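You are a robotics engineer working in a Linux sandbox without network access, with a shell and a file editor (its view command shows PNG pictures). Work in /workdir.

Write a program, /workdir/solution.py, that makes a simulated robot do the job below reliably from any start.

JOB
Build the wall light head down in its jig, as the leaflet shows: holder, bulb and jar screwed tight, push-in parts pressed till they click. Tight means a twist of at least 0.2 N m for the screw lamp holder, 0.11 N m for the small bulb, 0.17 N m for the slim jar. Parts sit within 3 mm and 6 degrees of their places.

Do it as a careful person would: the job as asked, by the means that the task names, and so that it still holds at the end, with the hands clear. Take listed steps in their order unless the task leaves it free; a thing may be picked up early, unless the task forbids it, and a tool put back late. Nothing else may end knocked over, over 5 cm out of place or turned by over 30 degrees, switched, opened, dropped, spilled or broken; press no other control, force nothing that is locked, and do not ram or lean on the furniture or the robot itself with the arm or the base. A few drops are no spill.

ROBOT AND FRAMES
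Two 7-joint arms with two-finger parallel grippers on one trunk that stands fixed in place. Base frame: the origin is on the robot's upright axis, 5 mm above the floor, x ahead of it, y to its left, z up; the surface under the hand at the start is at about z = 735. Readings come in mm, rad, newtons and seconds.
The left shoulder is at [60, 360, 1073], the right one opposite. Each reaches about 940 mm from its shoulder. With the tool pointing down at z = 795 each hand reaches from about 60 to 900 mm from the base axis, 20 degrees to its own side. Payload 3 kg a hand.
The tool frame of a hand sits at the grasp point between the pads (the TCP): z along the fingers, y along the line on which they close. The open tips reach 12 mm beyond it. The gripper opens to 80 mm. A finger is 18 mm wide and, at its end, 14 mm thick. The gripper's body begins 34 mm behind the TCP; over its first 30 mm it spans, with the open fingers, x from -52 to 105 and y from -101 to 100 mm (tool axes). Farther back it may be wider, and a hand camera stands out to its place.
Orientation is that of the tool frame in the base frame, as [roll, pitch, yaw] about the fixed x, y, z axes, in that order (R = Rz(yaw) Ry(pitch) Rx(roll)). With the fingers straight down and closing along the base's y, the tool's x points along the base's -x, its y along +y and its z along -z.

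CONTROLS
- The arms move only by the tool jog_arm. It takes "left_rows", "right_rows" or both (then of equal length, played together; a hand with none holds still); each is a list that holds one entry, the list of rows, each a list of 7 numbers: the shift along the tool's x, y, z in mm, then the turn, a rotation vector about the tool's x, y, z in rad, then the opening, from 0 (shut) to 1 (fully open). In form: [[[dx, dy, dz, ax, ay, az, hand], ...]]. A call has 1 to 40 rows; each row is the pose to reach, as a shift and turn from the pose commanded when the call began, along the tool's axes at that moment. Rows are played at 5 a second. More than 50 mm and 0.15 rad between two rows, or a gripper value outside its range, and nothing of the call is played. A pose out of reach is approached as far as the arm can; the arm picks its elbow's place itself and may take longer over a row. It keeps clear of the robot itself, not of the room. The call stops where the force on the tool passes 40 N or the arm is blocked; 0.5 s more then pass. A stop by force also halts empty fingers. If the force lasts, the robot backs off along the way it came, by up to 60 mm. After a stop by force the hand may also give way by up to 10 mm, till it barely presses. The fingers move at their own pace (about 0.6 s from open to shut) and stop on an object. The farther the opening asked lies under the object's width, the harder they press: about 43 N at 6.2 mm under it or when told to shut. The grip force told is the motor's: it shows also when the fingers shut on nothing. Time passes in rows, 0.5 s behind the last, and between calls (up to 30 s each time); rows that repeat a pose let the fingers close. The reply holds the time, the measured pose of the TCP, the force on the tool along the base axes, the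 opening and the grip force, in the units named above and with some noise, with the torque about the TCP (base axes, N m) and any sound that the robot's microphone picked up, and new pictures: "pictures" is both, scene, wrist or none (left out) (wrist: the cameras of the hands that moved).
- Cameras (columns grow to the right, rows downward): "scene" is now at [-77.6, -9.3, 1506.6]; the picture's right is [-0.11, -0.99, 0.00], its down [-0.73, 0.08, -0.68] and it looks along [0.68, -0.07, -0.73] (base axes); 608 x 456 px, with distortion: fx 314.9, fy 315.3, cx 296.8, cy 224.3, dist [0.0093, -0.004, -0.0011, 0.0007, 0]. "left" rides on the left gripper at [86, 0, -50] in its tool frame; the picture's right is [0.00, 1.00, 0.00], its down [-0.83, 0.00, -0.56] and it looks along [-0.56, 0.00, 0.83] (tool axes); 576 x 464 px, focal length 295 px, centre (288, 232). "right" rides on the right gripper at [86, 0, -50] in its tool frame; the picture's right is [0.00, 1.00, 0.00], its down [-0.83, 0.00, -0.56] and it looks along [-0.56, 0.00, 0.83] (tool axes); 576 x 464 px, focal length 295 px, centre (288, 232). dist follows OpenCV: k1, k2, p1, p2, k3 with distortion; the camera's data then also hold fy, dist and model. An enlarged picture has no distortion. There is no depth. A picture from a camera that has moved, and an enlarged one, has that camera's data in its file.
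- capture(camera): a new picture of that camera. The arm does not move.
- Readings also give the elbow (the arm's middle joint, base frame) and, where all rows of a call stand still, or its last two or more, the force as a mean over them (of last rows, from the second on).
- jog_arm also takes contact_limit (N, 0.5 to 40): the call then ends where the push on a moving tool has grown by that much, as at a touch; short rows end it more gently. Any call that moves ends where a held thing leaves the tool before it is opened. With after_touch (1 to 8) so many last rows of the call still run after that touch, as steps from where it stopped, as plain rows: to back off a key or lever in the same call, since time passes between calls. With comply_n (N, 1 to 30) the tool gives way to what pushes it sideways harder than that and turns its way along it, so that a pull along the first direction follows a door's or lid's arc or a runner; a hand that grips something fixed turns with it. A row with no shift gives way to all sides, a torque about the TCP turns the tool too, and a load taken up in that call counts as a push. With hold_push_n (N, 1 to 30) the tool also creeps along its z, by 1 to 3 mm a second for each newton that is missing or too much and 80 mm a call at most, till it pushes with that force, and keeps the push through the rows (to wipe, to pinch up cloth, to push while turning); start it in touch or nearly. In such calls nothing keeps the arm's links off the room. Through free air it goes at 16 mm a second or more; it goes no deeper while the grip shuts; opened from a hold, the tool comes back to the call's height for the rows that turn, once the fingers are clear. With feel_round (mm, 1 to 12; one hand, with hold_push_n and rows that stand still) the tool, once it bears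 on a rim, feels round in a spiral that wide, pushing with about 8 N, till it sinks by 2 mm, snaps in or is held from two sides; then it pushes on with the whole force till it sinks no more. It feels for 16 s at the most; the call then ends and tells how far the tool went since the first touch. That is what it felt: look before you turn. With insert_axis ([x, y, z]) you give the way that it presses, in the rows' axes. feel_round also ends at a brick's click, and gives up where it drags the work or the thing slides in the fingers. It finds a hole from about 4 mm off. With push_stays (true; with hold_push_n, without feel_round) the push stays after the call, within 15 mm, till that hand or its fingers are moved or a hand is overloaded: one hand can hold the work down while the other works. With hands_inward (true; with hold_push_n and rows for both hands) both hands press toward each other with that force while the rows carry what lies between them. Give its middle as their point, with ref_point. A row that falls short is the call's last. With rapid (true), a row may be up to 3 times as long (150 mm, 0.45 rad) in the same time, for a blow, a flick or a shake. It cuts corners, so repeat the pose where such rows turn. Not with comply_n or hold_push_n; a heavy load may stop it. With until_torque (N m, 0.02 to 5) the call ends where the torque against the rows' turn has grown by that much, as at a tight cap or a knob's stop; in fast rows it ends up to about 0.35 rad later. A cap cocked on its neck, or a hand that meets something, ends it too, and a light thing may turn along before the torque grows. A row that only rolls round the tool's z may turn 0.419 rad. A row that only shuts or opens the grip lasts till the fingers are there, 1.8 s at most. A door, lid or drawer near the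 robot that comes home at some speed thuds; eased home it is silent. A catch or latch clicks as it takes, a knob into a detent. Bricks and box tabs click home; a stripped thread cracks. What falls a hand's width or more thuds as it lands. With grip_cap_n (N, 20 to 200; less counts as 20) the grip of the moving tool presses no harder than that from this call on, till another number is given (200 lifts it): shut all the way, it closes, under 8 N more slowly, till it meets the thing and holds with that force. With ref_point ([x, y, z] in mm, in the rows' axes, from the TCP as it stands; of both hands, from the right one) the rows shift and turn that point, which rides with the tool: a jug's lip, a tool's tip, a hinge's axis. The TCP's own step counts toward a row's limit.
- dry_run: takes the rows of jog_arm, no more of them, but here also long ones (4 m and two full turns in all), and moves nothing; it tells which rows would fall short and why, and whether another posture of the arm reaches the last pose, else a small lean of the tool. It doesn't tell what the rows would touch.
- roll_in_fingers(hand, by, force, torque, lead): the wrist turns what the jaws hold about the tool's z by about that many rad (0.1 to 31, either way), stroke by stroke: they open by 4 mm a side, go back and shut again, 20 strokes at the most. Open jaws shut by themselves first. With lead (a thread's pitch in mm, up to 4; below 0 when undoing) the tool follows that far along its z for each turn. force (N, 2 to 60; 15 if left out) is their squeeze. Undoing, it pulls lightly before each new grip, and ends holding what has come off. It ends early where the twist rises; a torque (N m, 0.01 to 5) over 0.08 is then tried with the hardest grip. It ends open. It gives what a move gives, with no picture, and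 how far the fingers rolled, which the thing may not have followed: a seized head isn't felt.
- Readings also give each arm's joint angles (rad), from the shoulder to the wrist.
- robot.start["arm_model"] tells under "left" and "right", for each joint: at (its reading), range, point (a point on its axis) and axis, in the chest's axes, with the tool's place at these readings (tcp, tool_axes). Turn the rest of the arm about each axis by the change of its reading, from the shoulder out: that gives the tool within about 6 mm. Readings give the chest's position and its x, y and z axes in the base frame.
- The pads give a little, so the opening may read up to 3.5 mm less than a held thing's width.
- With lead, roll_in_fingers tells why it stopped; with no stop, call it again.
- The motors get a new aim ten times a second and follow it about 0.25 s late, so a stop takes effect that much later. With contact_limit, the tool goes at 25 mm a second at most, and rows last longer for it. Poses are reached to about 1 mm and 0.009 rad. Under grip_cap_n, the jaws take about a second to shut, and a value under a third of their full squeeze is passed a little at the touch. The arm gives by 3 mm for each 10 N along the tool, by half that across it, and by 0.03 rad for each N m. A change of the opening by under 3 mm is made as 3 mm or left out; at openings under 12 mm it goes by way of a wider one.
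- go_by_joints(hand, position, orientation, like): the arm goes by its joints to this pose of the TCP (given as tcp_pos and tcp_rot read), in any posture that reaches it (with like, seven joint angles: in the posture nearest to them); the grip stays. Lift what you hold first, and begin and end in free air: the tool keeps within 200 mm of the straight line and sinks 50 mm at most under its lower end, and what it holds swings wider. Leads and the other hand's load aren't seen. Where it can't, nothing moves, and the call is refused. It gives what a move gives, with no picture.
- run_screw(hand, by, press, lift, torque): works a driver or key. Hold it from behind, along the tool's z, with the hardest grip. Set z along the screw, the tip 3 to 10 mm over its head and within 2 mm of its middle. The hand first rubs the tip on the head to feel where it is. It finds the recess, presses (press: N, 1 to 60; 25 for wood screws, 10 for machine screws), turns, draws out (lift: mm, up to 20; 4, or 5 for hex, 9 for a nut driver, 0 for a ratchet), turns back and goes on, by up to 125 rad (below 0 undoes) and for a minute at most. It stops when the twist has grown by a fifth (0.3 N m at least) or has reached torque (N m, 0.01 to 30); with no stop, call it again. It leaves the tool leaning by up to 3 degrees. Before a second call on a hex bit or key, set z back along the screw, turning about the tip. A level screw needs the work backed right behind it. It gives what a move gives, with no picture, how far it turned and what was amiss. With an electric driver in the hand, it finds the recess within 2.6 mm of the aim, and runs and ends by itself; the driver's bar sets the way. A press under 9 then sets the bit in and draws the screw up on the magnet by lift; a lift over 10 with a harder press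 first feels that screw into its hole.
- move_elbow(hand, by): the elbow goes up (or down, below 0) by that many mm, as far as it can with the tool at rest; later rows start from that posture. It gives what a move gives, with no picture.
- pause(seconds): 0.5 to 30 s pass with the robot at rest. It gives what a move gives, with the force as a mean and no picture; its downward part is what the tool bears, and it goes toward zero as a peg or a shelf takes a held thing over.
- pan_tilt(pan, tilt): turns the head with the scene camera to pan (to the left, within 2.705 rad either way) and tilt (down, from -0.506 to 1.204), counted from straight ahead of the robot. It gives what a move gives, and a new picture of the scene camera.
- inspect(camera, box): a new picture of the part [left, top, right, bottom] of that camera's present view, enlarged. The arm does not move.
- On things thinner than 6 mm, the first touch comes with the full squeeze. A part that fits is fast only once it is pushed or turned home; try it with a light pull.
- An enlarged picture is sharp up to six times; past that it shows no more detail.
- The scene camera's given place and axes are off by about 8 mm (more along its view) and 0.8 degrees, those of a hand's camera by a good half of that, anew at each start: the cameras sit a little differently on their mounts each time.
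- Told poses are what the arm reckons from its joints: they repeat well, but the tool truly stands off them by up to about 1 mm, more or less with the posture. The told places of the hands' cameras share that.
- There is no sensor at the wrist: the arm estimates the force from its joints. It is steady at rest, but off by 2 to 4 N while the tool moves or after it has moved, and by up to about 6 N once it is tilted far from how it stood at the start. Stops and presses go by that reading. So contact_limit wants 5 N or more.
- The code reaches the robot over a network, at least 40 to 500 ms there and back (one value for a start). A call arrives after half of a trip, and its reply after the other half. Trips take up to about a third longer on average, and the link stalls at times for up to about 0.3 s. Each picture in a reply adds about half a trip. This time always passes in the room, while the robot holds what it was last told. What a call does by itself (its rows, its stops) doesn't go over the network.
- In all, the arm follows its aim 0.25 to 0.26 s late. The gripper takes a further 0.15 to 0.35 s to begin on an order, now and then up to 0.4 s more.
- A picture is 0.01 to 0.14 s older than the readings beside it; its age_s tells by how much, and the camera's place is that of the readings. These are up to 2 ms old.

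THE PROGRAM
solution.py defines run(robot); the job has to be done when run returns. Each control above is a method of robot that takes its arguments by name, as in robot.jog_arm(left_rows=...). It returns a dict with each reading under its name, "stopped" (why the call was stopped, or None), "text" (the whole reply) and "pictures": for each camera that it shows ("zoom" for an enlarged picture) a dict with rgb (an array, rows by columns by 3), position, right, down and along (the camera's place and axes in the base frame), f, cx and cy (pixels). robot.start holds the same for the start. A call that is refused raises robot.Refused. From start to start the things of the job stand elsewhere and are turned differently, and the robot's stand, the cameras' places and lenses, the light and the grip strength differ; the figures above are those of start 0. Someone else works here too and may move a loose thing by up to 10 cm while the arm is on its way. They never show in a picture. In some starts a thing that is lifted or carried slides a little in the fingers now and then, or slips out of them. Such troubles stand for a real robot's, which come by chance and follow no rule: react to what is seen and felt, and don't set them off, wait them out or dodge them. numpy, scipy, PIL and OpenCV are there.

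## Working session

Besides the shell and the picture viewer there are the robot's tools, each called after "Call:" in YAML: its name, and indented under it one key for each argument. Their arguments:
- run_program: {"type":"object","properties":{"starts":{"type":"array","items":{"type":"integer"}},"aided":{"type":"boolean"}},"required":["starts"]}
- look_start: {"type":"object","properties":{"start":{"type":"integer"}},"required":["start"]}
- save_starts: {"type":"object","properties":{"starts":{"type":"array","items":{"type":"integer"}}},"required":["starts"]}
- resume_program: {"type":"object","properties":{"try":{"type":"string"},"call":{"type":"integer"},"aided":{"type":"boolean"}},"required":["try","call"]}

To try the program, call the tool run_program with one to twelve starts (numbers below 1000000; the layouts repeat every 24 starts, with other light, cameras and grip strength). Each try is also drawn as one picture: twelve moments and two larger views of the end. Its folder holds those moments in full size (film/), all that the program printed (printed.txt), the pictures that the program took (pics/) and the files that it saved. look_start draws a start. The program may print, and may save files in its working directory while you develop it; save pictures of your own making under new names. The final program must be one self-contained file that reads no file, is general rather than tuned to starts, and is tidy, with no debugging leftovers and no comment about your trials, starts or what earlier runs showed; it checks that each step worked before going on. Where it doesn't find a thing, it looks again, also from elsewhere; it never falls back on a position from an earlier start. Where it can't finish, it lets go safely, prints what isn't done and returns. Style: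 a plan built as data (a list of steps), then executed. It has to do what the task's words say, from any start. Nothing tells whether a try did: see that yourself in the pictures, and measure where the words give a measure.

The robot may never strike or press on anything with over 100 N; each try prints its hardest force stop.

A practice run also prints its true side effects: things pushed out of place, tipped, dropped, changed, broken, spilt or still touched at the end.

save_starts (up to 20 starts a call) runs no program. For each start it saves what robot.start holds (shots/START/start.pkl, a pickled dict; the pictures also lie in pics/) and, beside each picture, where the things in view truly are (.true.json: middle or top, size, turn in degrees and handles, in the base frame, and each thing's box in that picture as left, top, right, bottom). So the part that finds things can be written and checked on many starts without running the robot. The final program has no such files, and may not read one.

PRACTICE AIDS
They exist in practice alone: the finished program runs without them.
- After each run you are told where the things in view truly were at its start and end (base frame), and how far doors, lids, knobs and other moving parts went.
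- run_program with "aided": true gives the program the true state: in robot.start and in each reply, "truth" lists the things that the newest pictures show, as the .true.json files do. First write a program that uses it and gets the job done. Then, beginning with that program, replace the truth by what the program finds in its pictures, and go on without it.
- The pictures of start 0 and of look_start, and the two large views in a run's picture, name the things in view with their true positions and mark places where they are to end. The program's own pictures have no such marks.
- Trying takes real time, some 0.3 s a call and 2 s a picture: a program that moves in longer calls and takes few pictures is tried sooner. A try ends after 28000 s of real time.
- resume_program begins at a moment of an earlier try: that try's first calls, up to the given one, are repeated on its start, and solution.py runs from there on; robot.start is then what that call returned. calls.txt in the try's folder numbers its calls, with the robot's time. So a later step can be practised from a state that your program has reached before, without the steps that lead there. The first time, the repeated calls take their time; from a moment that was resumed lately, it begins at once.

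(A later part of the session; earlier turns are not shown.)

Call:
run_program:
  starts: [26,28,30,32,34,35,38,41,45,46,47,24]
  aided: true

```text
start 26: the program did not end by itself; ended at 78 s after 120 calls; force stops 0; side effects: none; picture: runs/019_start26/film.png
truly, at the start (base frame, mm): lamp jig middle [557.0, -106.0, 786.0], turned -70.0 degrees; cone hood middle [671.0, 262.0, 821.0], turned -89.0 degrees; centring disc middle [739.0, 95.0, 756.0], turned 52.0 degrees; centring disc middle [580.0, 115.0, 756.0], turned -89.0 degrees; spacer tube middle [556.0, 188.0, 768.0], turned 76.0 degrees; drilled lid middle [483.0, 292.0, 753.0], turned -119.0 degrees; sealing sleeve middle [488.0, 199.0, 757.0], turned -22.0 degrees; bracket pipe middle [663.0, -327.0, 801.0], turned -121.0 degrees; wall plate middle [516.0, -485.0, 796.0], turned -93.0 degrees; screw lamp holder middle [439.0, 128.0, 759.0], turned 26.0 degrees; small bulb middle [507.0, -3.0, 752.0], turned 111.0 degrees; slim jar middle [681.0, -483.0, 772.0], turned -63.0 degrees; trim collar middle [520.0, -309.0, 758.0], turned -93.0 degrees; lever connector middle [431.0, -495.0, 753.0], turned -7.0 degrees; lever connector middle [438.0, -424.0, 753.0], turned -24.0 degrees; bracket cover middle [530.0, -406.0, 766.0], turned 96.0 degrees
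truly, at the end (base frame, mm): lamp jig middle [557.0, -106.0, 786.0], turned -70.0 degrees; cone hood middle [671.0, 262.0, 821.0], turned -89.0 degrees; centring disc middle [739.0, 95.0, 756.0], turned 52.0 degrees; centring disc middle [580.0, 115.0, 756.0], turned -89.0 degrees; spacer tube middle [556.0, 188.0, 768.0], turned 76.0 degrees; drilled lid middle [483.0, 292.0, 753.0], turned -119.0 degrees; sealing sleeve middle [488.0, 199.0, 757.0], turned -22.0 degrees; bracket pipe middle [663.0, -327.0, 801.0], turned -121.0 degrees; wall plate middle [516.0, -485.0, 796.0], turned -93.0 degrees; screw lamp holder middle [439.0, 128.0, 759.0], turned 26.0 degrees; small bulb middle [507.0, -3.0, 752.0], turned 111.0 degrees; slim jar middle [681.0, -483.0, 772.0], turned -63.0 degrees; trim collar middle [520.0, -309.0, 758.0], turned -93.0 degrees; lever connector middle [431.0, -495.0, 753.0], turned -7.0 degrees; lever connector middle [438.0, -424.0, 753.0], turned -24.0 degrees; bracket cover middle [530.0, -406.0, 766.0], turned 96.0 degrees

start 28: the program ran to its end; ended at 2181 s after 1583 calls; force stops 0; side effects: none; picture: runs/019_start28/film.png
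truly, at the start (base frame, mm): lamp jig middle [544.0, -82.0, 779.0], turned -149.0 degrees; cone hood middle [571.0, 286.0, 814.0], turned -93.0 degrees; centring disc middle [592.0, 90.0, 749.0], turned -165.0 degrees; centring disc middle [468.0, 147.0, 749.0], turned -93.0 degrees; spacer tube middle [474.0, 252.0, 761.0], turned -28.0 degrees; drilled lid middle [438.0, 378.0, 744.0], turned 12.0 degrees; sealing sleeve middle [337.0, 267.0, 750.0], turned 67.0 degrees; bracket pipe middle [589.0, -273.0, 794.0], turned -169.0 degrees; wall plate middle [425.0, -456.0, 789.0], turned -93.0 degrees; screw lamp holder middle [437.0, 313.0, 753.0], turned -122.0 degrees; small bulb middle [336.0, 122.0, 755.0], turned -161.0 degrees; slim jar middle [427.0, -379.0, 765.0], turned 33.0 degrees; trim collar middle [430.0, -280.0, 752.0], turned -93.0 degrees; lever connector middle [287.0, -279.0, 741.0], turned -177.0 degrees; lever connector middle [309.0, -225.0, 746.0], turned 170.0 degrees; bracket cover middle [286.0, -487.0, 754.0], turned -2.0 degrees
truly, at the end (base frame, mm): lamp jig middle [544.0, -82.0, 779.0], turned -149.0 degrees; cone hood middle [552.0, -77.0, 823.0], turned -149.0 degrees; centring disc middle [552.0, -77.0, 810.0], turned -178.0 degrees; centring disc middle [552.0, -77.0, 874.0], turned -69.0 degrees; spacer tube middle [553.0, -76.0, 842.0], turned -52.0 degrees; sealing sleeve middle [729.0, -104.0, 747.0], turned 87.0 degrees; bracket pipe middle [532.0, -90.0, 855.0], turned -148.0 degrees; wall plate middle [481.0, -121.0, 849.0], turned -148.0 degrees; screw lamp holder middle [552.0, -77.0, 905.0], turned 46.0 degrees; slim jar middle [552.0, -77.0, 935.0], turned 5.0 degrees; trim collar middle [552.0, -77.0,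 916.0], turned -82.0 degrees; lever connector middle [287.0, -279.0, 741.0], turned -177.0 degrees; bracket cover middle [493.0, -114.0, 854.0], turned -148.0 degrees; cable bush middle [486.0, -102.0, 877.0], turned -10.0 degrees; locking peg middle [494.0, -136.0, 867.0], turned -167.0 degrees; lamp stack board middle [485.0, 229.0, 755.0], turned -93.0 degrees
SKIPPED sleeve the sleeve was not found
SKIPPED connector there is no free way for the left hand
The wall light is built.
step 16 t 2181 cpu 607

start 30: the program did not end by itself; ended at 126 s after 126 calls; force stops 0; side effects: none; picture: runs/019_start30/film.png
truly, at the start (base frame, mm): lamp jig middle [576.0, -37.0, 787.0], turned -143.0 degrees; cone hood middle [606.0, 354.0, 822.0], turned -89.0 degrees; centring disc middle [633.0, 188.0, 757.0], turned 71.0 degrees; centring disc middle [519.0, 231.0, 757.0], turned 97.0 degrees; spacer tube middle [462.0, 345.0, 769.0], turned -115.0 degrees; drilled lid middle [459.0, 408.0, 754.0], turned -87.0 degrees; sealing sleeve middle [410.0, 295.0, 758.0], turned -89.0 degrees; bracket pipe middle [725.0, -248.0, 801.0], turned -20.0 degrees; wall plate middle [537.0, -402.0, 797.0], turned -89.0 degrees; screw lamp holder middle [385.0, 172.0, 760.0], turned 55.0 degrees; small bulb middle [432.0, 242.0, 762.0], turned 10.0 degrees; slim jar middle [678.0, -415.0, 773.0], turned 55.0 degrees; trim collar middle [529.0, -226.0, 759.0], turned -89.0 degrees; lever connector middle [383.0, -236.0, 745.0], turned 10.0 degrees; lever connector middle [593.0, -365.0, 754.0], turned -27.0 degrees; bracket cover middle [405.0, -448.0, 762.0], turned -25.0 degrees
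truly, at the end (base frame, mm): lamp jig middle [576.0, -37.0, 787.0], turned -143.0 degrees; cone hood middle [606.0, 354.0, 822.0], turned -89.0 degrees; centring disc middle [633.0, 188.0, 757.0], turned 71.0 degrees; centring disc middle [519.0, 231.0, 757.0], turned 97.0 degrees; spacer tube middle [462.0, 345.0, 769.0], turned -115.0 degrees; drilled lid middle [459.0, 408.0, 754.0], turned -87.0 degrees; sealing sleeve middle [410.0, 295.0, 758.0], turned -89.0 degrees; bracket pipe middle [725.0, -248.0, 801.0], turned -20.0 degrees; wall plate middle [537.0, -402.0, 797.0], turned -89.0 degrees; screw lamp holder middle [385.0, 172.0, 760.0], turned 55.0 degrees; small bulb middle [432.0, 242.0, 762.0], turned 10.0 degrees; slim jar middle [678.0, -415.0, 773.0], turned 55.0 degrees; trim collar middle [529.0, -226.0, 759.0], turned -89.0 degrees; lever connector middle [383.0, -236.0, 745.0], turned 10.0 degrees; lever connector middle [593.0, -365.0, 754.0], turned -27.0 degrees; bracket cover middle [405.0, -448.0, 762.0], turned -25.0 degrees

start 32: the program ran to its end; ended at 3649 s after 1816 calls; force stops 0; side effects: none; picture: runs/019_start32/film.png
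truly, at the start (base frame, mm): lamp jig middle [746.0, 114.0, 787.0], turned 110.0 degrees; cone hood middle [764.0, 493.0, 822.0], turned -87.0 degrees; centring disc middle [863.0, 310.0, 755.0], turned 85.0 degrees; centring disc middle [689.0, 303.0, 757.0], turned -61.0 degrees; spacer tube middle [637.0, 417.0, 769.0], turned 11.0 degrees; drilled lid middle [636.0, 513.0, 755.0], turned -87.0 degrees; sealing sleeve middle [586.0, 413.0, 758.0], turned -101.0 degrees; bracket pipe middle [774.0, -113.0, 802.0], turned -90.0 degrees; wall plate middle [656.0, -263.0, 797.0], turned -90.0 degrees; screw lamp holder middle [528.0, 547.0, 761.0], turned 24.0 degrees; small bulb middle [583.0, 306.0, 762.0], turned -123.0 degrees; slim jar middle [809.0, -258.0, 773.0], turned -91.0 degrees; trim collar middle [651.0, -86.0, 760.0], turned -90.0 degrees; lever connector middle [743.0, -16.0, 750.0], turned 90.0 degrees; lever connector middle [525.0, -88.0, 754.0], turned -178.0 degrees; bracket cover middle [661.0, -193.0, 767.0], turned -90.0 degrees
truly, at the end (base frame, mm): lamp jig middle [746.0, 114.0, 787.0], turned 110.0 degrees; cone hood middle [749.0, 104.0, 831.0], turned -161.0 degrees; centring disc middle [749.0, 105.0, 882.0], turned 40.0 degrees; centring disc middle [750.0, 104.0, 818.0], turned -85.0 degrees; spacer tube middle [749.0, 105.0, 850.0], turned -28.0 degrees; drilled lid middle [749.0, 105.0, 900.0], turned 156.0 degrees; sealing sleeve middle [749.0, 104.0, 906.0], turned -176.0 degrees; bracket pipe middle [741.0, 127.0, 863.0], turned 111.0 degrees; wall plate middle [720.0, 183.0, 858.0], turned 110.0 degrees; small bulb middle [749.0, 104.0, 944.0], turned -95.0 degrees; slim jar middle [749.0, 104.0, 943.0], turned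 24.0 degrees; trim collar middle [749.0, 105.0, 924.0], turned -65.0 degrees; lever connector middle [718.0, -383.0, 745.0], turned -150.0 degrees; lever connector middle [712.0, 163.0, 847.0], turned -69.0 degrees; bracket cover middle [725.0, 170.0, 862.0], turned 111.0 degrees; cable bush middle [738.0, 174.0, 885.0], turned 31.0 degrees
SKIPPED holder the holder does not go home
SKIPPED sleeve the sleeve was not found
SKIPPED connector there is no free way for the right hand
The wall light is built.
step 16 t 3649 cpu 569

start 34: the program did not end by itself; ended at 80 s after 126 calls; force stops 0; side effects: none; picture: runs/019_start34/film.png
truly, at the start (base frame, mm): lamp jig middle [541.0, 83.0, 784.0], turned 86.0 degrees; cone hood middle [600.0, 431.0, 819.0], turned -83.0 degrees; centring disc middle [659.0, 279.0, 754.0], turned -47.0 degrees; centring disc middle [516.0, 254.0, 754.0], turned 3.0 degrees; spacer tube middle [519.0, 338.0, 766.0], turned 162.0 degrees; drilled lid middle [464.0, 482.0, 751.0], turned 67.0 degrees; sealing sleeve middle [436.0, 398.0, 755.0], turned -145.0 degrees; bracket pipe middle [730.0, -210.0, 799.0], turned 37.0 degrees; wall plate middle [576.0, -317.0, 794.0], turned -87.0 degrees; screw lamp holder middle [353.0, 418.0, 754.0], turned -175.0 degrees; small bulb middle [372.0, 313.0, 759.0], turned -133.0 degrees; slim jar middle [715.0, -349.0, 769.0], turned -19.0 degrees; trim collar middle [562.0, -132.0, 756.0], turned -3.0 degrees; lever connector middle [429.0, -275.0, 742.0], turned 96.0 degrees; lever connector middle [415.0, -124.0, 745.0], turned -168.0 degrees; bracket cover middle [558.0, -243.0, 764.0], turned 164.0 degrees
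truly, at the end (base frame, mm): lamp jig middle [541.0, 83.0, 784.0], turned 86.0 degrees; cone hood middle [600.0, 431.0, 819.0], turned -83.0 degrees; centring disc middle [659.0, 279.0, 754.0], turned -47.0 degrees; centring disc middle [516.0, 254.0, 754.0], turned 3.0 degrees; spacer tube middle [519.0, 338.0, 766.0], turned 162.0 degrees; drilled lid middle [464.0, 482.0, 751.0], turned 67.0 degrees; sealing sleeve middle [436.0, 398.0, 755.0], turned -145.0 degrees; bracket pipe middle [730.0, -210.0, 799.0], turned 37.0 degrees; wall plate middle [576.0, -317.0, 794.0], turned -87.0 degrees; screw lamp holder middle [353.0, 418.0, 754.0], turned -175.0 degrees; small bulb middle [372.0, 313.0, 759.0], turned -133.0 degrees; slim jar middle [715.0, -349.0, 769.0], turned -19.0 degrees; trim collar middle [562.0, -132.0, 756.0], turned -3.0 degrees; lever connector middle [429.0, -275.0, 742.0], turned 96.0 degrees; lever connector middle [415.0, -124.0, 745.0], turned -168.0 degrees; bracket cover middle [558.0, -243.0, 764.0], turned 164.0 degrees

start 35: the program ran to its end; ended at 2582 s after 1578 calls; force stops 0; side effects: none; picture: runs/019_start35/film.png
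truly, at the start (base frame, mm): lamp jig middle [717.0, -158.0, 779.0], turned -47.0 degrees; cone hood middle [756.0, 216.0, 814.0], turned -95.0 degrees; centring disc middle [752.0, 32.0, 749.0], turned 87.0 degrees; centring disc middle [624.0, 25.0, 749.0], turned -17.0 degrees; spacer tube middle [555.0, 219.0, 761.0], turned 62.0 degrees; drilled lid middle [631.0, 254.0, 747.0], turned -95.0 degrees; sealing sleeve middle [586.0, 139.0, 750.0], turned -105.0 degrees; bracket pipe middle [742.0, -379.0, 794.0], turned 17.0 degrees; wall plate middle [599.0, -525.0, 789.0], turned -93.0 degrees; screw lamp holder middle [552.0, 267.0, 753.0], turned -60.0 degrees; small bulb middle [513.0, 102.0, 755.0], turned -90.0 degrees; slim jar middle [712.0, -518.0, 765.0], turned 52.0 degrees; trim collar middle [603.0, -349.0, 752.0], turned -93.0 degrees; lever connector middle [445.0, -464.0, 740.0], turned 168.0 degrees; lever connector middle [502.0, -349.0, 756.0], turned 8.0 degrees; bracket cover middle [577.0, -462.0, 759.0], turned 103.0 degrees
truly, at the end (base frame, mm): lamp jig middle [717.0, -158.0, 779.0], turned -47.0 degrees; cone hood middle [710.0, -151.0, 823.0], turned -48.0 degrees; centring disc middle [710.0, -151.0, 874.0], turned 63.0 degrees; centring disc middle [709.0, -151.0, 810.0], turned -16.0 degrees; spacer tube middle [710.0, -151.0, 842.0], turned 124.0 degrees; drilled lid middle [710.0, -151.0, 892.0], turned -22.0 degrees; sealing sleeve middle [710.0, -151.0, 898.0], turned -55.0 degrees; bracket pipe middle [727.0, -168.0, 855.0], turned -46.0 degrees; wall plate middle [768.0, -211.0, 850.0], turned -46.0 degrees; screw lamp holder middle [710.0, -151.0, 906.0], turned 29.0 degrees; small bulb middle [710.0, -151.0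, 936.0], turned 76.0 degrees; slim jar middle [710.0, -151.0, 935.0], turned 47.0 degrees; trim collar middle [710.0, -151.0, 916.0], turned -69.0 degrees; bracket cover middle [758.0, -200.0, 854.0], turned -46.0 degrees; cable bush middle [748.0, -210.0, 877.0], turned 101.0 degrees; locking peg middle [780.0, -195.0, 867.0], turned 131.0 degrees
SKIPPED sleeve the sleeve was not found
The wall light is built.
step 16 t 2582 cpu 521

start 38: the program ran to its end; ended at 2678 s after 1804 calls; force stops 0; side effects: wl conn1 on the floor; wl bush on the floor; picture: runs/019_start38/film.png
truly, at the start (base frame, mm): lamp jig middle [554.0, -101.0, 780.0], turned -42.0 degrees; cone hood middle [692.0, 265.0, 815.0], turned -94.0 degrees; centring disc middle [784.0, 79.0, 746.0], turned -70.0 degrees; centring disc middle [658.0, 122.0, 750.0], turned 155.0 degrees; spacer tube middle [572.0, 226.0, 762.0], turned -94.0 degrees; drilled lid middle [567.0, 302.0, 747.0], turned -94.0 degrees; sealing sleeve middle [520.0, 221.0, 751.0], turned 91.0 degrees; bracket pipe middle [795.0, -394.0, 786.0], turned -95.0 degrees; wall plate middle [557.0, -479.0, 790.0], turned -91.0 degrees; screw lamp holder middle [492.0, 302.0, 758.0], turned -94.0 degrees; small bulb middle [461.0, 114.0, 755.0], turned 94.0 degrees; slim jar middle [687.0, -474.0, 787.0], turned -91.0 degrees; trim collar middle [556.0, -303.0, 752.0], turned -91.0 degrees; lever connector middle [428.0, -376.0, 747.0], turned -177.0 degrees; lever connector middle [493.0, -526.0, 742.0], turned -90.0 degrees; bracket cover middle [524.0, -412.0, 760.0], turned 103.0 degrees
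truly, at the end (base frame, mm): lamp jig middle [554.0, -101.0, 780.0], turned -42.0 degrees; cone hood middle [547.0, -94.0, 824.0], turned -135.0 degrees; centring disc middle [547.0, -95.0, 875.0], turned 176.0 degrees; centring disc middle [547.0, -94.0, 811.0], turned 137.0 degrees; spacer tube middle [547.0, -95.0, 843.0], turned -132.0 degrees; drilled lid middle [547.0, -95.0, 892.0], turned -121.0 degrees; sealing sleeve middle [547.0, -94.0, 899.0], turned 66.0 degrees; bracket pipe middle [564.0, -110.0, 856.0], turned -42.0 degrees; wall plate middle [608.0, -151.0, 850.0], turned -42.0 degrees; screw lamp holder middle [547.0, -94.0, 906.0], turned -151.0 degrees; small bulb middle [547.0, -94.0, 937.0], turned 26.0 degrees; slim jar middle [547.0, -94.0, 936.0], turned 24.0 degrees; trim collar middle [547.0, -94.0, 917.0], turned -83.0 degrees; bracket cover middle [598.0, -141.0, 855.0], turned -42.0 degrees; cable bush middle [-218.0, -934.0, 4.0], turned 163.0 degrees; lamp stack board middle [606.0, 209.0, 756.0], turned -94.0 degrees
SKIPPED sleeve the sleeve was not found
SKIPPED connector the connector was not found
SKIPPED grommet the grommet was not found
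The wall light is built.
step 16 t 2678 cpu 795

start 41: the program ran to its end; ended at 1891 s after 1102 calls; force stops 0; side effects: none; picture: runs/019_start41/film.png
truly, at the start (base frame, mm): lamp jig middle [705.0, 120.0, 786.0], turned 161.0 degrees; cone hood middle [720.0, 446.0, 821.0], turned -90.0 degrees; centring disc middle [755.0, 299.0, 756.0], turned -97.0 degrees; centring disc middle [626.0, 301.0, 756.0], turned -90.0 degrees; spacer tube middle [511.0, 454.0, 768.0], turned 165.0 degrees; drilled lid middle [593.0, 474.0, 753.0], turned -90.0 degrees; sealing sleeve middle [602.0, 413.0, 757.0], turned -16.0 degrees; bracket pipe middle [815.0, -129.0, 798.0], turned -54.0 degrees; wall plate middle [619.0, -304.0, 796.0], turned -90.0 degrees; screw lamp holder middle [528.0, 515.0, 759.0], turned 40.0 degrees; small bulb middle [492.0, 323.0, 761.0], turned -129.0 degrees; slim jar middle [749.0, -296.0, 793.0], turned -90.0 degrees; trim collar middle [649.0, -96.0, 758.0], turned 143.0 degrees; lever connector middle [471.0, -130.0, 749.0], turned -180.0 degrees; lever connector middle [474.0, -216.0, 749.0], turned -180.0 degrees; bracket cover middle [624.0, -234.0, 766.0], turned -90.0 degrees
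truly, at the end (base frame, mm): lamp jig middle [705.0, 120.0, 786.0], turned 161.0 degrees; cone hood middle [714.0, 117.0, 830.0], turned -111.0 degrees; centring disc middle [714.0, 117.0, 881.0], turned -112.0 degrees; centring disc middle [715.0, 117.0, 817.0], turned -101.0 degrees; spacer tube middle [714.0, 117.0, 849.0], turned 124.0 degrees; drilled lid middle [714.0, 117.0, 898.0], turned -127.0 degrees; sealing sleeve middle [758.0, 78.0, 773.0], turned -145.0 degrees; bracket pipe middle [831.0, -124.0, 798.0], turned -49.0 degrees; wall plate middle [619.0, -304.0, 796.0], turned -90.0 degrees; small bulb middle [714.0, 117.0, 943.0], turned -54.0 degrees; slim jar middle [714.0, 117.0, 941.0], turned 5.0 degrees; trim collar middle [649.0, -96.0, 758.0], turned 143.0 degrees; lever connector middle [471.0, -130.0, 749.0], turned -180.0 degrees; lever connector middle [474.0, -216.0, 749.0], turned -180.0 degrees; bracket cover middle [624.0, -234.0, 766.0], turned -90.0 degrees; cable bush middle [606.0, -381.0, 746.0], turned 148.0 degrees
SKIPPED sleeve the sleeve was not found
SKIPPED pipe the pipe does not go home
The wall light is built.
step 16 t 1891 cpu 435

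start 45: the program did not end by itself; ended at 87 s after 127 calls; force stops 0; side effects: none; picture: runs/019_start45/film.png
truly, at the start (base frame, mm): lamp jig middle [653.0, -46.0, 793.0], turned -174.0 degrees; cone hood middle [764.0, 356.0, 828.0], turned -96.0 degrees; centring disc middle [817.0, 142.0, 761.0], turned -144.0 degrees; centring disc middle [656.0, 221.0, 763.0], turned -96.0 degrees; spacer tube middle [562.0, 378.0, 775.0], turned 126.0 degrees; drilled lid middle [638.0, 452.0, 758.0], turned -84.0 degrees; sealing sleeve middle [584.0, 313.0, 764.0], turned -43.0 degrees; bracket pipe middle [802.0, -282.0, 806.0], turned -4.0 degrees; wall plate middle [589.0, -381.0, 803.0], turned -96.0 degrees; screw lamp holder middle [528.0, 258.0, 767.0], turned -85.0 degrees; small bulb middle [523.0, 194.0, 768.0], turned -159.0 degrees; slim jar middle [719.0, -385.0, 801.0], turned -96.0 degrees; trim collar middle [601.0, -205.0, 766.0], turned -96.0 degrees; lever connector middle [531.0, -284.0, 760.0], turned -40.0 degrees; lever connector middle [471.0, -208.0, 760.0], turned -166.0 degrees; bracket cover middle [460.0, -396.0, 769.0], turned -23.0 degrees
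truly, at the end (base frame, mm): lamp jig middle [653.0, -46.0, 793.0], turned -174.0 degrees; cone hood middle [764.0, 356.0, 828.0], turned -96.0 degrees; centring disc middle [817.0, 142.0, 761.0], turned -144.0 degrees; centring disc middle [656.0, 221.0, 763.0], turned -96.0 degrees; spacer tube middle [562.0, 378.0, 775.0], turned 126.0 degrees; drilled lid middle [638.0, 452.0, 758.0], turned -84.0 degrees; sealing sleeve middle [584.0, 313.0, 764.0], turned -43.0 degrees; bracket pipe middle [802.0, -282.0, 806.0], turned -4.0 degrees; wall plate middle [589.0, -381.0, 803.0], turned -96.0 degrees; screw lamp holder middle [528.0, 258.0, 767.0], turned -85.0 degrees; small bulb middle [523.0, 194.0, 768.0], turned -159.0 degrees; slim jar middle [719.0, -385.0, 801.0], turned -96.0 degrees; trim collar middle [601.0, -205.0, 766.0], turned -96.0 degrees; lever connector middle [531.0, -284.0, 760.0], turned -40.0 degrees; lever connector middle [471.0, -208.0, 760.0], turned -166.0 degrees; bracket cover middle [460.0, -396.0, 769.0], turned -23.0 degrees

start 46: the program did not end by itself; ended at 86 s after 125 calls; force stops 0; side effects: none; picture: runs/019_start46/film.png
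truly, at the start (base frame, mm): lamp jig middle [586.0, 5.0, 798.0], turned 61.0 degrees; cone hood middle [632.0, 368.0, 833.0], turned -90.0 degrees; centring disc middle [630.0, 234.0, 768.0], turned -19.0 degrees; centring disc middle [517.0, 237.0, 768.0], turned -2.0 degrees; spacer tube middle [540.0, 332.0, 780.0], turned 151.0 degrees; drilled lid middle [466.0, 438.0, 765.0], turned 27.0 degrees; sealing sleeve middle [415.0, 286.0, 769.0], turned 146.0 degrees; bracket pipe middle [740.0, -258.0, 810.0], turned -90.0 degrees; wall plate middle [545.0, -372.0, 808.0], turned -87.0 degrees; screw lamp holder middle [383.0, 431.0, 768.0], turned -137.0 degrees; small bulb middle [390.0, 119.0, 763.0], turned 38.0 degrees; slim jar middle [679.0, -383.0, 784.0], turned 148.0 degrees; trim collar middle [531.0, -197.0, 770.0], turned -87.0 degrees; lever connector middle [620.0, -269.0, 765.0], turned -57.0 degrees; lever connector middle [431.0, -387.0, 765.0], turned -43.0 degrees; bracket cover middle [547.0, -302.0, 778.0], turned -87.0 degrees
truly, at the end (base frame, mm): lamp jig middle [586.0, 5.0, 798.0], turned 61.0 degrees; cone hood middle [632.0, 368.0, 833.0], turned -90.0 degrees; centring disc middle [630.0, 234.0, 768.0], turned -19.0 degrees; centring disc middle [517.0, 237.0, 768.0], turned -2.0 degrees; spacer tube middle [540.0, 332.0, 780.0], turned 151.0 degrees; drilled lid middle [466.0, 438.0, 765.0], turned 27.0 degrees; sealing sleeve middle [415.0, 286.0, 769.0], turned 146.0 degrees; bracket pipe middle [740.0, -258.0, 810.0], turned -90.0 degrees; wall plate middle [545.0, -372.0, 808.0], turned -87.0 degrees; screw lamp holder middle [383.0, 431.0, 768.0], turned -137.0 degrees; small bulb middle [390.0, 119.0, 763.0], turned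 38.0 degrees; slim jar middle [679.0, -383.0, 784.0], turned 148.0 degrees; trim collar middle [531.0, -197.0, 770.0], turned -87.0 degrees; lever connector middle [620.0, -269.0, 765.0], turned -57.0 degrees; lever connector middle [431.0, -387.0, 765.0], turned -43.0 degrees; bracket cover middle [547.0, -302.0, 778.0], turned -87.0 degrees

start 47: the program ran to its end; ended at 3346 s after 1915 calls; force stops 1, the hardest at 40 N; side effects: none; picture: runs/019_start47/film.png
truly, at the start (base frame, mm): lamp jig middle [549.0, -83.0, 788.0], turned 167.0 degrees; cone hood middle [613.0, 254.0, 823.0], turned -93.0 degrees; centring disc middle [700.0, 90.0, 754.0], turned 93.0 degrees; centring disc middle [562.0, 105.0, 758.0], turned -162.0 degrees; spacer tube middle [474.0, 187.0, 770.0], turned 122.0 degrees; drilled lid middle [466.0, 302.0, 755.0], turned 178.0 degrees; sealing sleeve middle [380.0, 226.0, 759.0], turned -44.0 degrees; bracket pipe middle [591.0, -380.0, 803.0], turned -85.0 degrees; wall plate middle [431.0, -490.0, 798.0], turned -95.0 degrees; screw lamp holder middle [386.0, 327.0, 761.0], turned 34.0 degrees; small bulb middle [403.0, 152.0, 763.0], turned -78.0 degrees; slim jar middle [561.0, -492.0, 795.0], turned -95.0 degrees; trim collar middle [441.0, -313.0, 760.0], turned -95.0 degrees; lever connector middle [305.0, -257.0, 752.0], turned 175.0 degrees; lever connector middle [381.0, -411.0, 755.0], turned -27.0 degrees; bracket cover middle [470.0, -443.0, 768.0], turned 82.0 degrees
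truly, at the end (base frame, mm): lamp jig middle [549.0, -83.0, 788.0], turned 167.0 degrees; cone hood middle [559.0, -86.0, 832.0], turned -103.0 degrees; centring disc middle [700.0, 90.0, 754.0], turned 93.0 degrees; centring disc middle [559.0, -86.0, 819.0], turned 178.0 degrees; spacer tube middle [559.0, -86.0, 851.0], turned 103.0 degrees; drilled lid middle [559.0, -86.0, 880.0], turned 84.0 degrees; sealing sleeve middle [558.0, -86.0, 887.0], turned -105.0 degrees; bracket pipe middle [535.0, -80.0, 864.0], turned 168.0 degrees; wall plate middle [477.0, -68.0, 858.0], turned 168.0 degrees; screw lamp holder middle [558.0, -86.0, 914.0], turned 103.0 degrees; small bulb middle [558.0, -86.0, 945.0], turned 43.0 degrees; slim jar middle [561.0, -492.0, 795.0], turned -95.0 degrees; trim collar middle [441.0, -313.0, 760.0], turned -95.0 degrees; bracket cover middle [491.0, -71.0, 863.0], turned 168.0 degrees; cable bush middle [494.0, -57.0, 886.0], turned -18.0 degrees; locking peg middle [476.0, -87.0, 875.0], turned -68.0 degrees
SKIPPED disc the disc was not found
SKIPPED lid the lid was not found
SKIPPED sleeve the sleeve was not found
CRASH IndexError('list index out of range')
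step 15 t 3344 cpu 1064

start 24: the program did not end by itself; ended at 91 s after 126 calls; force stops 0; side effects: none; picture: runs/019_start24/film.png
truly, at the start (base frame, mm): lamp jig middle [643.0, 19.0, 785.0], turned 43.0 degrees; cone hood middle [739.0, 346.0, 820.0], turned -89.0 degrees; centring disc middle [839.0, 170.0, 752.0], turned -51.0 degrees; centring disc middle [648.0, 199.0, 755.0], turned -89.0 degrees; spacer tube middle [580.0, 285.0, 767.0], turned -149.0 degrees; drilled lid middle [611.0, 372.0, 753.0], turned -89.0 degrees; sealing sleeve middle [536.0, 353.0, 756.0], turned -69.0 degrees; bracket pipe middle [831.0, -289.0, 800.0], turned 39.0 degrees; wall plate middle [653.0, -406.0, 795.0], turned -89.0 degrees; screw lamp holder middle [533.0, 405.0, 759.0], turned -160.0 degrees; small bulb middle [510.0, 221.0, 760.0], turned 107.0 degrees; slim jar middle [845.0, -430.0, 767.0], turned 56.0 degrees; trim collar middle [644.0, -230.0, 758.0], turned -89.0 degrees; lever connector middle [547.0, -210.0, 762.0], turned -89.0 degrees; lever connector middle [522.0, -429.0, 752.0], turned 153.0 degrees; bracket cover middle [656.0, -336.0, 765.0], turned -89.0 degrees
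truly, at the end (base frame, mm): lamp jig middle [643.0, 19.0, 785.0], turned 43.0 degrees; cone hood middle [739.0, 346.0, 820.0], turned -89.0 degrees; centring disc middle [839.0, 170.0, 752.0], turned -51.0 degrees; centring disc middle [648.0, 199.0, 755.0], turned -89.0 degrees; spacer tube middle [580.0, 285.0, 767.0], turned -149.0 degrees; drilled lid middle [611.0, 372.0, 753.0], turned -89.0 degrees; sealing sleeve middle [536.0, 353.0, 756.0], turned -69.0 degrees; bracket pipe middle [831.0, -289.0, 800.0], turned 39.0 degrees; wall plate middle [653.0, -406.0, 795.0], turned -89.0 degrees; screw lamp holder middle [533.0, 405.0, 759.0], turned -160.0 degrees; small bulb middle [510.0, 221.0, 760.0], turned 107.0 degrees; slim jar middle [845.0, -430.0, 767.0], turned 56.0 degrees; trim collar middle [644.0, -230.0, 758.0], turned -89.0 degrees; lever connector middle [547.0, -210.0, 762.0], turned -89.0 degrees; lever connector middle [522.0, -429.0, 752.0], turned 153.0 degrees; bracket cover middle [656.0, -336.0, 765.0], turned -89.0 degrees
```

```bash
cd /workdir; free -m; cat /sys/fs/cgroup/memory.max /sys/fs/cgroup/memory.events /sys/fs/cgroup/memory.peak 2>/dev/null | tr '\n' ' '; for s in 26 30 24; do tail -2 runs/019_start$s/printed.txt; tail -1 runs/019_start$s/log.txt | cut -c1-100; tail -1 runs/019_start$s/calls.txt; done; df -h /workdir | tail -1; ./tr 019
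```

```text
               total        used        free      shared  buff/cache   available
Mem:            3984         336        3681          13         182        3648
Swap:              0           0           0
  87  # move_elbow right {'hand': 'right', 'by': 100}  {'right hand out of reach, approached as far 
120 77.4 s inspect
 126  find sleeve 0.56 <409.7 295.6 747.4|-0.1 -0.4 -4.5>
126 125.4 s inspect
  47  # move_elbow left {'hand': 'left', 'by': 100}  {'left hand out of reach, approached as far as 
126 90.9 s inspect
/dev/vda        252G  7.4G   74G  10% /
start24 
start26 
start28 3disc insert:disc slipped out of left hand | 5hold WOULD MEET x2 | 6slee line_up:sleeve does not show in hand x2, THUD, locate:sleeve was not found | 8conn WOULD MEET x7 | 9conn WOULD MEET x7, take:there is no free way for left hand x5, take:there is no free way for right hand x2 | 10cove WOULD MEET | 11grom take:right hand fell short: None | 12plat probe x3 | 13pin press_home | 14bulb WOULD MEET x3 | 16coll press_home
start30 
start32 5hold screw_home x17 | 6slee line_up:sleeve does not show in hand, locate:sleeve was not found | 7pipe take:fingers did not close on pipe as they should x4 | 9conn lay_down x7, lay_down:there is no free way for right hand x7, THUD, THUD | 12plat insert:right hand fell short: None x3, probe x8 | 13pin press_home | 14bulb probe x5, screw_home | 16coll press_home
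start34 
start35 6slee line_up:sleeve does not show in hand, locate:sleeve was not found | 9conn lay_down, press_home | 11grom lay_down | 13pin probe x3, press_home | 15jar screw_home | 16coll press_home
start38 3disc insert:disc slipped out of left hand | 6slee line_up:sleeve does not show in hand, locate:sleeve was not found | 8conn THUD, THUD, THUD | 9conn pass_on:connector slipped out of right hand, THUD, locate:connector was not found | 11grom locate:grommet was not found | 13pin press_home | 14bulb WOULD MEET | 16coll press_home
start41 5hold screw_home | 6slee line_up:sleeve does not show in hand, locate:sleeve was not found | 7pipe lay_down x10 | 15jar screw_home
start45 
start46 
start47 3disc F40, locate:disc was not found | 4lid is_home:lid does not show in its place, locate:lid was not found | 6slee line_up:sleeve does not show in hand, locate:sleeve was not found | 8conn WOULD MEET x2 | 9conn take:connector is no longer where it was, press_home | 10cove WOULD MEET x3 | 11grom probe x2 | 13pin press_home | 15jar CRASH
```

```bash
cd /workdir && (dmesg 2>/dev/null | grep -i "killed process" | tail -7 | cut -c1-150); ./lg 019_start35 6 | head -14 | cut -c1-170; ./lg 019_start28 6 | head -16 | cut -c1-170;  ./lg 019_start41 6 | head -14 | cut -c1-170
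```

```text
488 ===== step 6 sleeve t=857 cpu=211
504 ELBOW left [ 315. 301.9 1269. ] [ 0.2 0.7 0.2 1.7 -0. 0.9 -2.2] None
504 # move_elbow left {'hand': 'left', 'by': 100} {'left hand out of reach, approached as far as the arm can': 'row 1'} F [ 1.1 0.2 -1.2] w 79.90
507 m033 sleeve 3 share 0.90 moved [-0.2 -1.2 -0. ] 0.6deg truth err [0. 0. 0.1] tilt 0.4/0
507 pick -> (1.49 left <586.0 139.8 765.7|-8.0 -0.8 98.4> (G(w36 t-8 z27) 50.00 <0.0 0.0 0.0|0.0 0.0 0.0>))
512 m034 sleeve 1 share 0.85 moved [0.7 0.6 0. ] 0.9deg truth err [0.7 0.6 0.1] tilt 0.8/0
515 grip left 30.50 -> 30.40 1.80
516 insert (1.26 left <709.9 -150.0 913.7|-4.1 -6.6 147.4> 0.00) sleeve
522 grip left 34 -> 34.60 0.10
526 m035 sleeve 4 share 0.19 moved [ 6.7 -3.3 -1.7] 4.9deg truth err [ 6.2 -2.8 54.6] tilt 5.1/0
526 m036 sleeve 4 share 0.25 moved [-8.1 2.5 11.9] 11.6deg truth err [-1.9 -0.4 66.5] tilt 10.8/0
526 TROUBLE line_up the sleeve does not show in the hand
526 look_round sleeve
637 ELBOW right [ 282.1 -349. 1312. ] [-0.2 0.5 0.6 1.7 -0.6 0.9 -1.9] None
498 ===== step 6 sleeve t=730 cpu=225
514 m035 sleeve 3 share 0.89 moved [ 0.6 -0.9 0. ] 0.3deg truth err [0.1 0. 0.6] tilt 0.4/0
514 pick -> (2.66 left <337.6 266.5 766.2|5.1 5.9 141.4> (G(w36 t8 z27) 50.00 <0.0 0.0 0.0|0.0 0.0 0.0>))
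517 m036 sleeve 1 share 0.79 moved [ 0. 0. -0.3] 1.0deg truth err [0.1 0. 0.3] tilt 0.8/0
520 grip left 30.50 -> 29.80 2.10
521 insert (0.40 left <552.4 -77.8 914.9|7.9 2.3 107.0> 0.00) sleeve
528 grip left 34 -> 33.70 0.10
532 m037 sleeve 4 share 0.14 moved [0. 4.2 1.4] 13.9deg truth err [153.1 113.4 213.8] tilt 14.0/0
532 m038 sleeve 4 share 0.22 moved [ 0.8 -12.7 -3.6] 29.7deg truth err [153.9 100.7 210.1] tilt 15.8/0
532 TROUBLE line_up the sleeve does not show in the hand
532 look_round sleeve
561 m039 sleeve 3 share 0.91 moved [ 0.8 0.1 -1. ] 0.5deg truth err [-0.2 -0.1 -0.1] tilt 0.5/0
561 pick -> (0.58 left <398.8 -186.9 755.4|-0.5 0.1 81.3> (G(w36 t-0 z26) 50.00 <0.0 0.0 0.0|0.0 0.0 0.0>))
566 m040 sleeve 1 share 0.89 moved [ 0.2 -0.4 0.6] 1.0deg truth err [ 0.1 -0.4 0.5] tilt 0.5/0
569 grip left 30.50 -> 29.30 2.80
570 insert (0.50 left <552.5 -77.3 913.4|0.2 -0.3 77.1> 0.00) sleeve
445 ===== step 6 sleeve t=812 cpu=215
455 m035 sleeve 3 share 0.91 moved [ 0.1 -0.5 0.3] 0.3deg truth err [ 0.4 -0.2 -1. ] tilt 0.2/0
455 pick -> (0.38 left <602.4 412.8 770.5|-0.0 0.1 138.5> (G(w36 t-0 z26) 50.00 <0.0 0.0 0.0|0.0 0.0 0.0>))
459 m036 sleeve 1 share 0.89 moved [-0.3 0.2 0.5] 0.5deg truth err [ 0.1 -0. -0.5] tilt 0.6/0
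462 grip left 30.50 -> 30.90 1.40
463 insert (0.44 left <715.2 115.2 919.5|-0.8 -0.0 86.8> 0.00) sleeve
469 grip left 34 -> 33.70 0.00
473 m037 sleeve 4 share 0.18 moved [-1.4 4.6 -0.4] 11.8deg truth err [-44.4 42.3 185.8] tilt 11.1/90
473 m038 sleeve 4 share 0.33 moved [-0.8 -1.4 3.6] 17.5deg truth err [-45.2 40.9 189.4] tilt 26.4/90
478 m039 sleeve 4 share 0.17 moved [ 0.4 7.5 -0.4] 10.5deg truth err [-43.1 46.8 176.2] tilt 9.9/90
478 m040 sleeve 4 share 0.23 moved [-2.4 0.1 1.3] 17.0deg truth err [-45.5 46.9 177.5] tilt 17.2/90
478 TROUBLE line_up the sleeve does not show in the hand
478 look_round sleeve
525 ELBOW left [ 284.1 319.1 1307. ] [ 0. 0.5 0.4 1.7 -0.5 0.9 -1.9] None
```

```bash
cd /workdir && for r in 010_start1 010_start3 013_start12 013_start13 013_start14 013_start15 015_start14 015_start15 015_start16 015_start18 015_start19 015_start20; do echo -n "$r: "; awk '/===== step 6 /{p=1} /===== step 7 /{p=0} p' runs/$r/log.txt | grep -E " grip | probed|verify|TROUBLE| sleeve 4 " | sed -E 's/^ *[0-9]+ +//; s/moved.*truth err//; s/  +/ /g' | head -7 | tr '\n' ';' | cut -c1-330; echo; done
```

```text
010_start1: 
010_start3: 
013_start12: grip left 0 -> 18.50 31.20;grip left 50.00 -> 49.60 0.00;TROUBLE take the fingers did not close on the sleeve as they should;grip left 0 -> 18.50 30.70;grip left 50.00 -> 49.60 0.00;TROUBLE take the fingers did not close on the sleeve as they should;grip left 0 -> 18.50 31.20;

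013_start13: grip left 0 -> 18.20 28.50;grip left 50.00 -> 50.10 0.00;TROUBLE take the fingers did not close on the sleeve as they should;grip left 0 -> 17.70 28.90;grip left 50.00 -> 49.90 0.10;TROUBLE take the fingers did not close on the sleeve as they should;grip left 0 -> 17.70 29.40;

013_start14: grip left 0 -> 17.20 37.20;grip left 50.00 -> 50.00 0.10;TROUBLE take the fingers did not close on the sleeve as they should;grip left 0 -> 17.20 37.30;grip left 50.00 -> 50.00 0.10;TROUBLE take the fingers did not close on the sleeve as they should;grip left 0 -> 17.20 37.10;

013_start15: TROUBLE take the sleeve is no longer where it was;grip left 0 -> 18.50 27.00;grip left 50.00 -> 49.50 0.10;TROUBLE take the fingers did not close on the sleeve as they should;grip left 0 -> 18.80 26.80;grip left 50.00 -> 49.80 0.00;TROUBLE take the fingers did not close on the sleeve as they should;

015_start14: grip left 34.00 -> 33.60 0.50;m037 sleeve 4 share 0.70 [ 0.7 -0.1 -0.2] tilt 0.8/1;m038 sleeve 4 share 0.65 [-0. -0. 0.4] tilt 0.1/1;probed <-0.0 -0.2 -2.6|-0.1 -0.0 0.0>;grip left 40 -> 39.60 0.20;m039 sleeve 4 share 0.80 [-0.5 0.2 0.1] tilt 0.7/0;verify 0.80 <0.3 0.1 0.0|-0.1 0.6 -0.0>;

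015_start15: TROUBLE take the sleeve is no longer where it was;grip left 34.00 -> 34.50 0.10;m040 sleeve 4 share 0.88 [1. 0.1 0.5] tilt 0.2/0;m041 sleeve 4 share 0.75 [0.3 1.5 1.2] tilt 0.1/0;m042 sleeve 4 share 0.92 [ 0.9 -0.2 1.2] tilt 0.2/0;probed <0.1 -0.4 -1.2|0.1 0.2 -0.0>;grip left 40 -> 39.50 0.10;

015_start16: grip left 34.00 -> 34.50 1.30;m035 sleeve 4 share 0.77 [-0.2 0.2 0.9] tilt 1.4/1;m036 sleeve 4 share 0.82 [-0.7 0.9 0.8] tilt 0.5/1;probed <-0.1 -0.6 -0.2|-0.1 -0.1 0.0>;grip left 40 -> 40.00 0.00;m037 sleeve 4 share 0.81 [-0.6 0.5 0. ] tilt 0.3/0;verify 0.81 <-0.1 -0.1 0.2|0.1 -0.3 0.0>;

015_start18: grip left 34.00 -> 34.30 2.10;m035 sleeve 4 share 0.91 [0.1 0. 0.2] tilt 0.3/1;m036 sleeve 4 share 0.73 [0. 0.6 0.9] tilt 0.0/1;probed <0.2 0.3 -1.1|0.1 0.2 -0.0>;grip left 40 -> 39.80 0.00;m037 sleeve 4 share 0.82 [-0.1 0.1 0.1] tilt 0.3/0;verify 0.82 <0.5 0.1 0.1|-0.0 -0.2 -0.0>;

015_start19: grip left 34.00 -> 34.00 0.80;m039 sleeve 4 share 0.10 [ 28.6 -214.6 208.3] tilt 12.7/180;m040 sleeve 4 share 0.16 [ 31. -206.5 208.7] tilt 37.4/180;TROUBLE line_up the sleeve does not show in the hand;m041 sleeve 4 share 0.10 [ 30.3 -214.5 208.3] tilt 9.6/180;m042 sleeve 4 share 0.17 [ 32.9 -205.7 209.1] tilt 37.9/180;TROUBLE l

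015_start20: grip left 34.00 -> 34.30 0.60;m035 sleeve 4 share 0.81 [0.3 0.4 0.7] tilt 1.4/1;m036 sleeve 4 share 0.79 [0.3 0.1 1.2] tilt 0.1/0;probed <-0.3 -0.3 -2.4|0.1 -0.0 -0.0>;grip left 40 -> 39.80 0.00;m037 sleeve 4 share 0.80 [0.9 0.9 0.4] tilt 0.6/0;verify 0.80 <0.0 -0.1 0.0|0.6 0.2 0.0>;
awk: fatal: cannot open file `runs/010_start1/log.txt' for reading: No such file or directory
awk: fatal: cannot open file `runs/010_start3/log.txt' for reading: No such file or directory
```

```bash
cd /workdir && ./rd 019_start35 left 514-522;  ./rd 019_start41 left 461-469; grep -hE "^(51[5-9]|52[0-2]) " runs/019_start35/texts.txt | grep -oE "heard[^;]*|left the[^;]*|slid[^;]*"; ./rd 013_start15 left $(grep -m1 "grip left 0 -> 18.5" runs/013_start15/log.txt | awk '{print $1}'); ls runs/013_start15/film; grep -E "grip left 0 -> 1[78]" runs/013_start1?/log.txt | awk '{print $1,$2}' | sed 's/log.txt:/ /' | while read d n; do echo -n "${d:14:2}:$(grep -E "^$n " $d/calls.txt | cut -d' ' -f2) "; done; ls runs/013_start1[234]/film | tr '\n' ' '
```

```text
514 897.5 [586.8 140.0 765.0] [-3.14 0.127 1.716] F [1.3 -1.2 0.8] w 50.0 
515 899.3 [586.8 139.9 765.3] [3.14 0.12 1.716] F [1.2 -1.5 0.3] w 30.4 
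516 901.1 [586.0 140.2 805.3] [3.14 0.119 1.716] F [0.8 -0.2 -1.0] w 30.4 
518 904.0 [650.0 -11.1 901.8] [-3.116 0.124 2.131] F [1.7 0.1 -1.5] w 30.4 
519 906.7 [709.1 -150.0 969.5] [3.14 0.138 2.574] F [0.6 0.4 1.2] w 30.4 
521 910.9 [709.5 -149.7 969.4] [3.14 0.138 2.574] F [0.6 -1.0 -1.8] w 30.4 
522 912.3 [709.5 -149.8 969.4] [3.14 0.138 2.574] F [0.7 -1.0 -1.6] w 34.6 
461 844.3 [602.2 412.8 771.0] [-3.138 -0.01 2.412] F [-0.4 0.5 0.4] w 49.6 
462 846.8 [602.3 412.8 770.5] [-3.14 -0.01 2.412] F [1.0 0.8 -0.2] w 30.9 
463 848.7 [602.2 412.5 810.7] [-3.138 -0.01 2.412] F [-0.1 0.0 -1.2] w 30.9 
465 853.0 [712.8 122.0 979.2] [-3.14 0.012 1.539] F [-0.8 0.0 -1.0] w 30.9 
466 854.3 [715.1 116.2 973.2] [-3.142 0.014 1.519] F [-0.4 0.7 0.7] w 30.9 
468 858.0 [715.3 116.2 973.2] [-3.142 0.014 1.519] F [-0.4 -1.2 -0.2] w 30.9 
469 859.5 [715.2 115.7 973.2] [-3.142 0.014 1.519] F [-0.4 -1.2 -0.2] w 33.7 
397 807.7 [479.5 365.8 772.8] [3.142 -0.019 2.159] F [1.5 -0.4 3.7] w 18.5 
00_0s.png
01_23s.png
02_62s.png
03_82s.png
04_139s.png
05_171s.png
06_245s.png
07_321s.png
08_401s.png
09_497s.png
10_767s.png
11_867s.png
12:763.9 12:791.3 12:820.3 12:843.7 13:813.2 13:840.0 13:870.9 13:897.6 14:819.8 14:847.3 14:878.4 14:909.6 15:807.7 15:837.1 runs/013_start12/film: 00_0s.png 01_23s.png 02_55s.png 03_79s.png 04_131s.png 05_171s.png 06_251s.png 07_312s.png 08_388s.png 09_480s.png 10_764s.png 11_847s.png  runs/013_start13/film: 00_0s.png 01_22s.png 02_58s.png 03_79s.png 04_131s.png 05_170s.png 06_234s.png 07_314s.png 08_399s.png 09_501s.png 10_776s.png 11_901s.png  runs/013_start14/film: 00_0s.png 01_25s.png 02_61s.png 03_85s.png 04_110s.png 05_192s.png 06_248s.png 07_341s.png 08_424s.png 09_530s.png 10_823s.png 11_913s.png 
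```

```bash
cd /workdir && sed -i 's/ find |so far/ find |ELBOW|# move_elbow|so far/' lg; ./lg 019_start32 5 | head -24 | cut -c1-150; ./tx 019_start32 $(grep roll_in runs/019_start32/texts.txt | cut -d' ' -f1 | head -6) | cut -c1-20,75-260; ./lg 019_start41 5 | grep -E "verify|insert|probed" | head -5
```

```text
357 ===== step 5 holder t=382 cpu=208
369 m026 holder 3 share 0.86 moved [ 0.6 -0.8 0.3] 1.8deg truth err [-0.3 -0.1 -0.8] tilt 90.0/90
369 pick -> (8.60 left <532.8 535.5 764.2|-0.0 -0.0 -65.9> (G(w27 t-90 z6) 41.00 <0.0 0.0 0.0|0.0 0.0 0.0>))
372 m027 holder 1 share 0.86 moved [ 0.2 -0.5 0.1] 0.5deg truth err [-0.1 -0.6 -0.7] tilt 89.5/90
375 grip left 0 -> 25.20 42.50
376 hand_over -> (6.38 left <628.9 240.0 847.4|-54.4 -19.8 62.3> G(w27 t-16 z33))
376 pass_on (6.38 left <628.9 240.0 847.4|-54.4 -19.8 62.3> G(w27 t-16 z33))
386 m028 holder 2 share 0.82 moved [-0.5 -0.5 1. ] 0.3deg truth err [-0.6 0.3 0.4] tilt 43.1/43
389 m029 holder 3 share 0.85 moved [-0.3 0.1 -0.5] 0.2deg truth err [-0.9 0.4 -0.1] tilt 43.1/43
393 grip right 0 -> 26.00 42.00
394 grip left 35 -> 35.30 0.20
395 insert (4.09 right <748.3 103.9 927.5|12.0 -9.9 -130.9> 0.00) holder
404 m030 holder 4 share 0.78 moved [ 0.1 -0.6 -0. ] 0.6deg truth err [-0.6 0.6 -0.7] tilt 0.7/1
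409 m031 holder 4 share 0.80 moved [-0.2 0.2 -0.1] 0.2deg truth err [-0.8 0. -0.2] tilt 0.2/0
409 lower holder right 0.00
411 # jog_arm right {'contact_limit': 7} touch F [0.8 0.7 0.6] w 26.00
411 probed <0.3 0.0 6.6|-0.1 -0.3 0.0>
412 grip right 31 -> 31.10 0.10
422 m032 holder 4 share 0.88 moved [ 0.9 -0.3 6.5] 0.1deg truth err [ 0.5 0.1 -0.6] tilt 0.1/0
422 verify 0.88 <-0.2 0.1 6.3|-0.1 -0.0 -0.0>
422 finishing -> (0.03 left <749.5 104.1 931.9|-0.1 0.0 108.5> G(w27 t-0 z31))
422 screw_home (0.03 left <749.5 104.1 931.9|-0.1 0.0 108.5> G(w27 t-0 z31)) holder holder
427 m033 holder 1 share 0.91 moved [-0.2 0.3 0. ] 0.3deg truth err [ 0.3 0.5 -0.6] tilt 0.3/0
433 grip left 0 -> 26.90 41.80
434 roll_in_fingers , 'lead': 1.5} t: 549.6 ; fingers rolled: 18.326 ; strokes: 7
435 roll_in_fingers , 'lead': 1.5} t: 614.2 ; fingers rolled: 15.882 ; strokes: 6
436 roll_in_fingers , 'lead': 1.5} t: 652.5 ; fingers rolled: 4.119 ; strokes: 4 ; stopped: the twist at the wrist rose to the torque asked for
450 roll_in_fingers  'lead': -1.5} t: 679.7 ; fingers rolled: -2.793 ; strokes: 2 ; stopped: it has come off its thread and is still held
453 roll_in_fingers , 'lead': 1.5} t: 699.5 ; fingers rolled: 2.967 ; strokes: 3 ; stopped: the twist at the wrist rose to the torque asked for
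468 roll_in_fingers  'lead': -1.5} t: 757.5 ; fingers rolled: -6.004 ; strokes: 4
393 insert (4.09 right <713.5 116.2 925.4|6.4 -4.6 -124.3> 0.00) holder
414 probed <-0.1 0.0 6.3|0.2 0.1 -0.0>
424 verify 0.88 <-0.2 0.3 6.4|0.2 -0.1 -0.0>
445 verify 0.89 <-1.2 -0.9 1.4|-0.5 0.9 0.0>
463 insert (0.44 left <715.2 115.2 919.5|-0.8 -0.0 86.8> 0.00) sleeve
```

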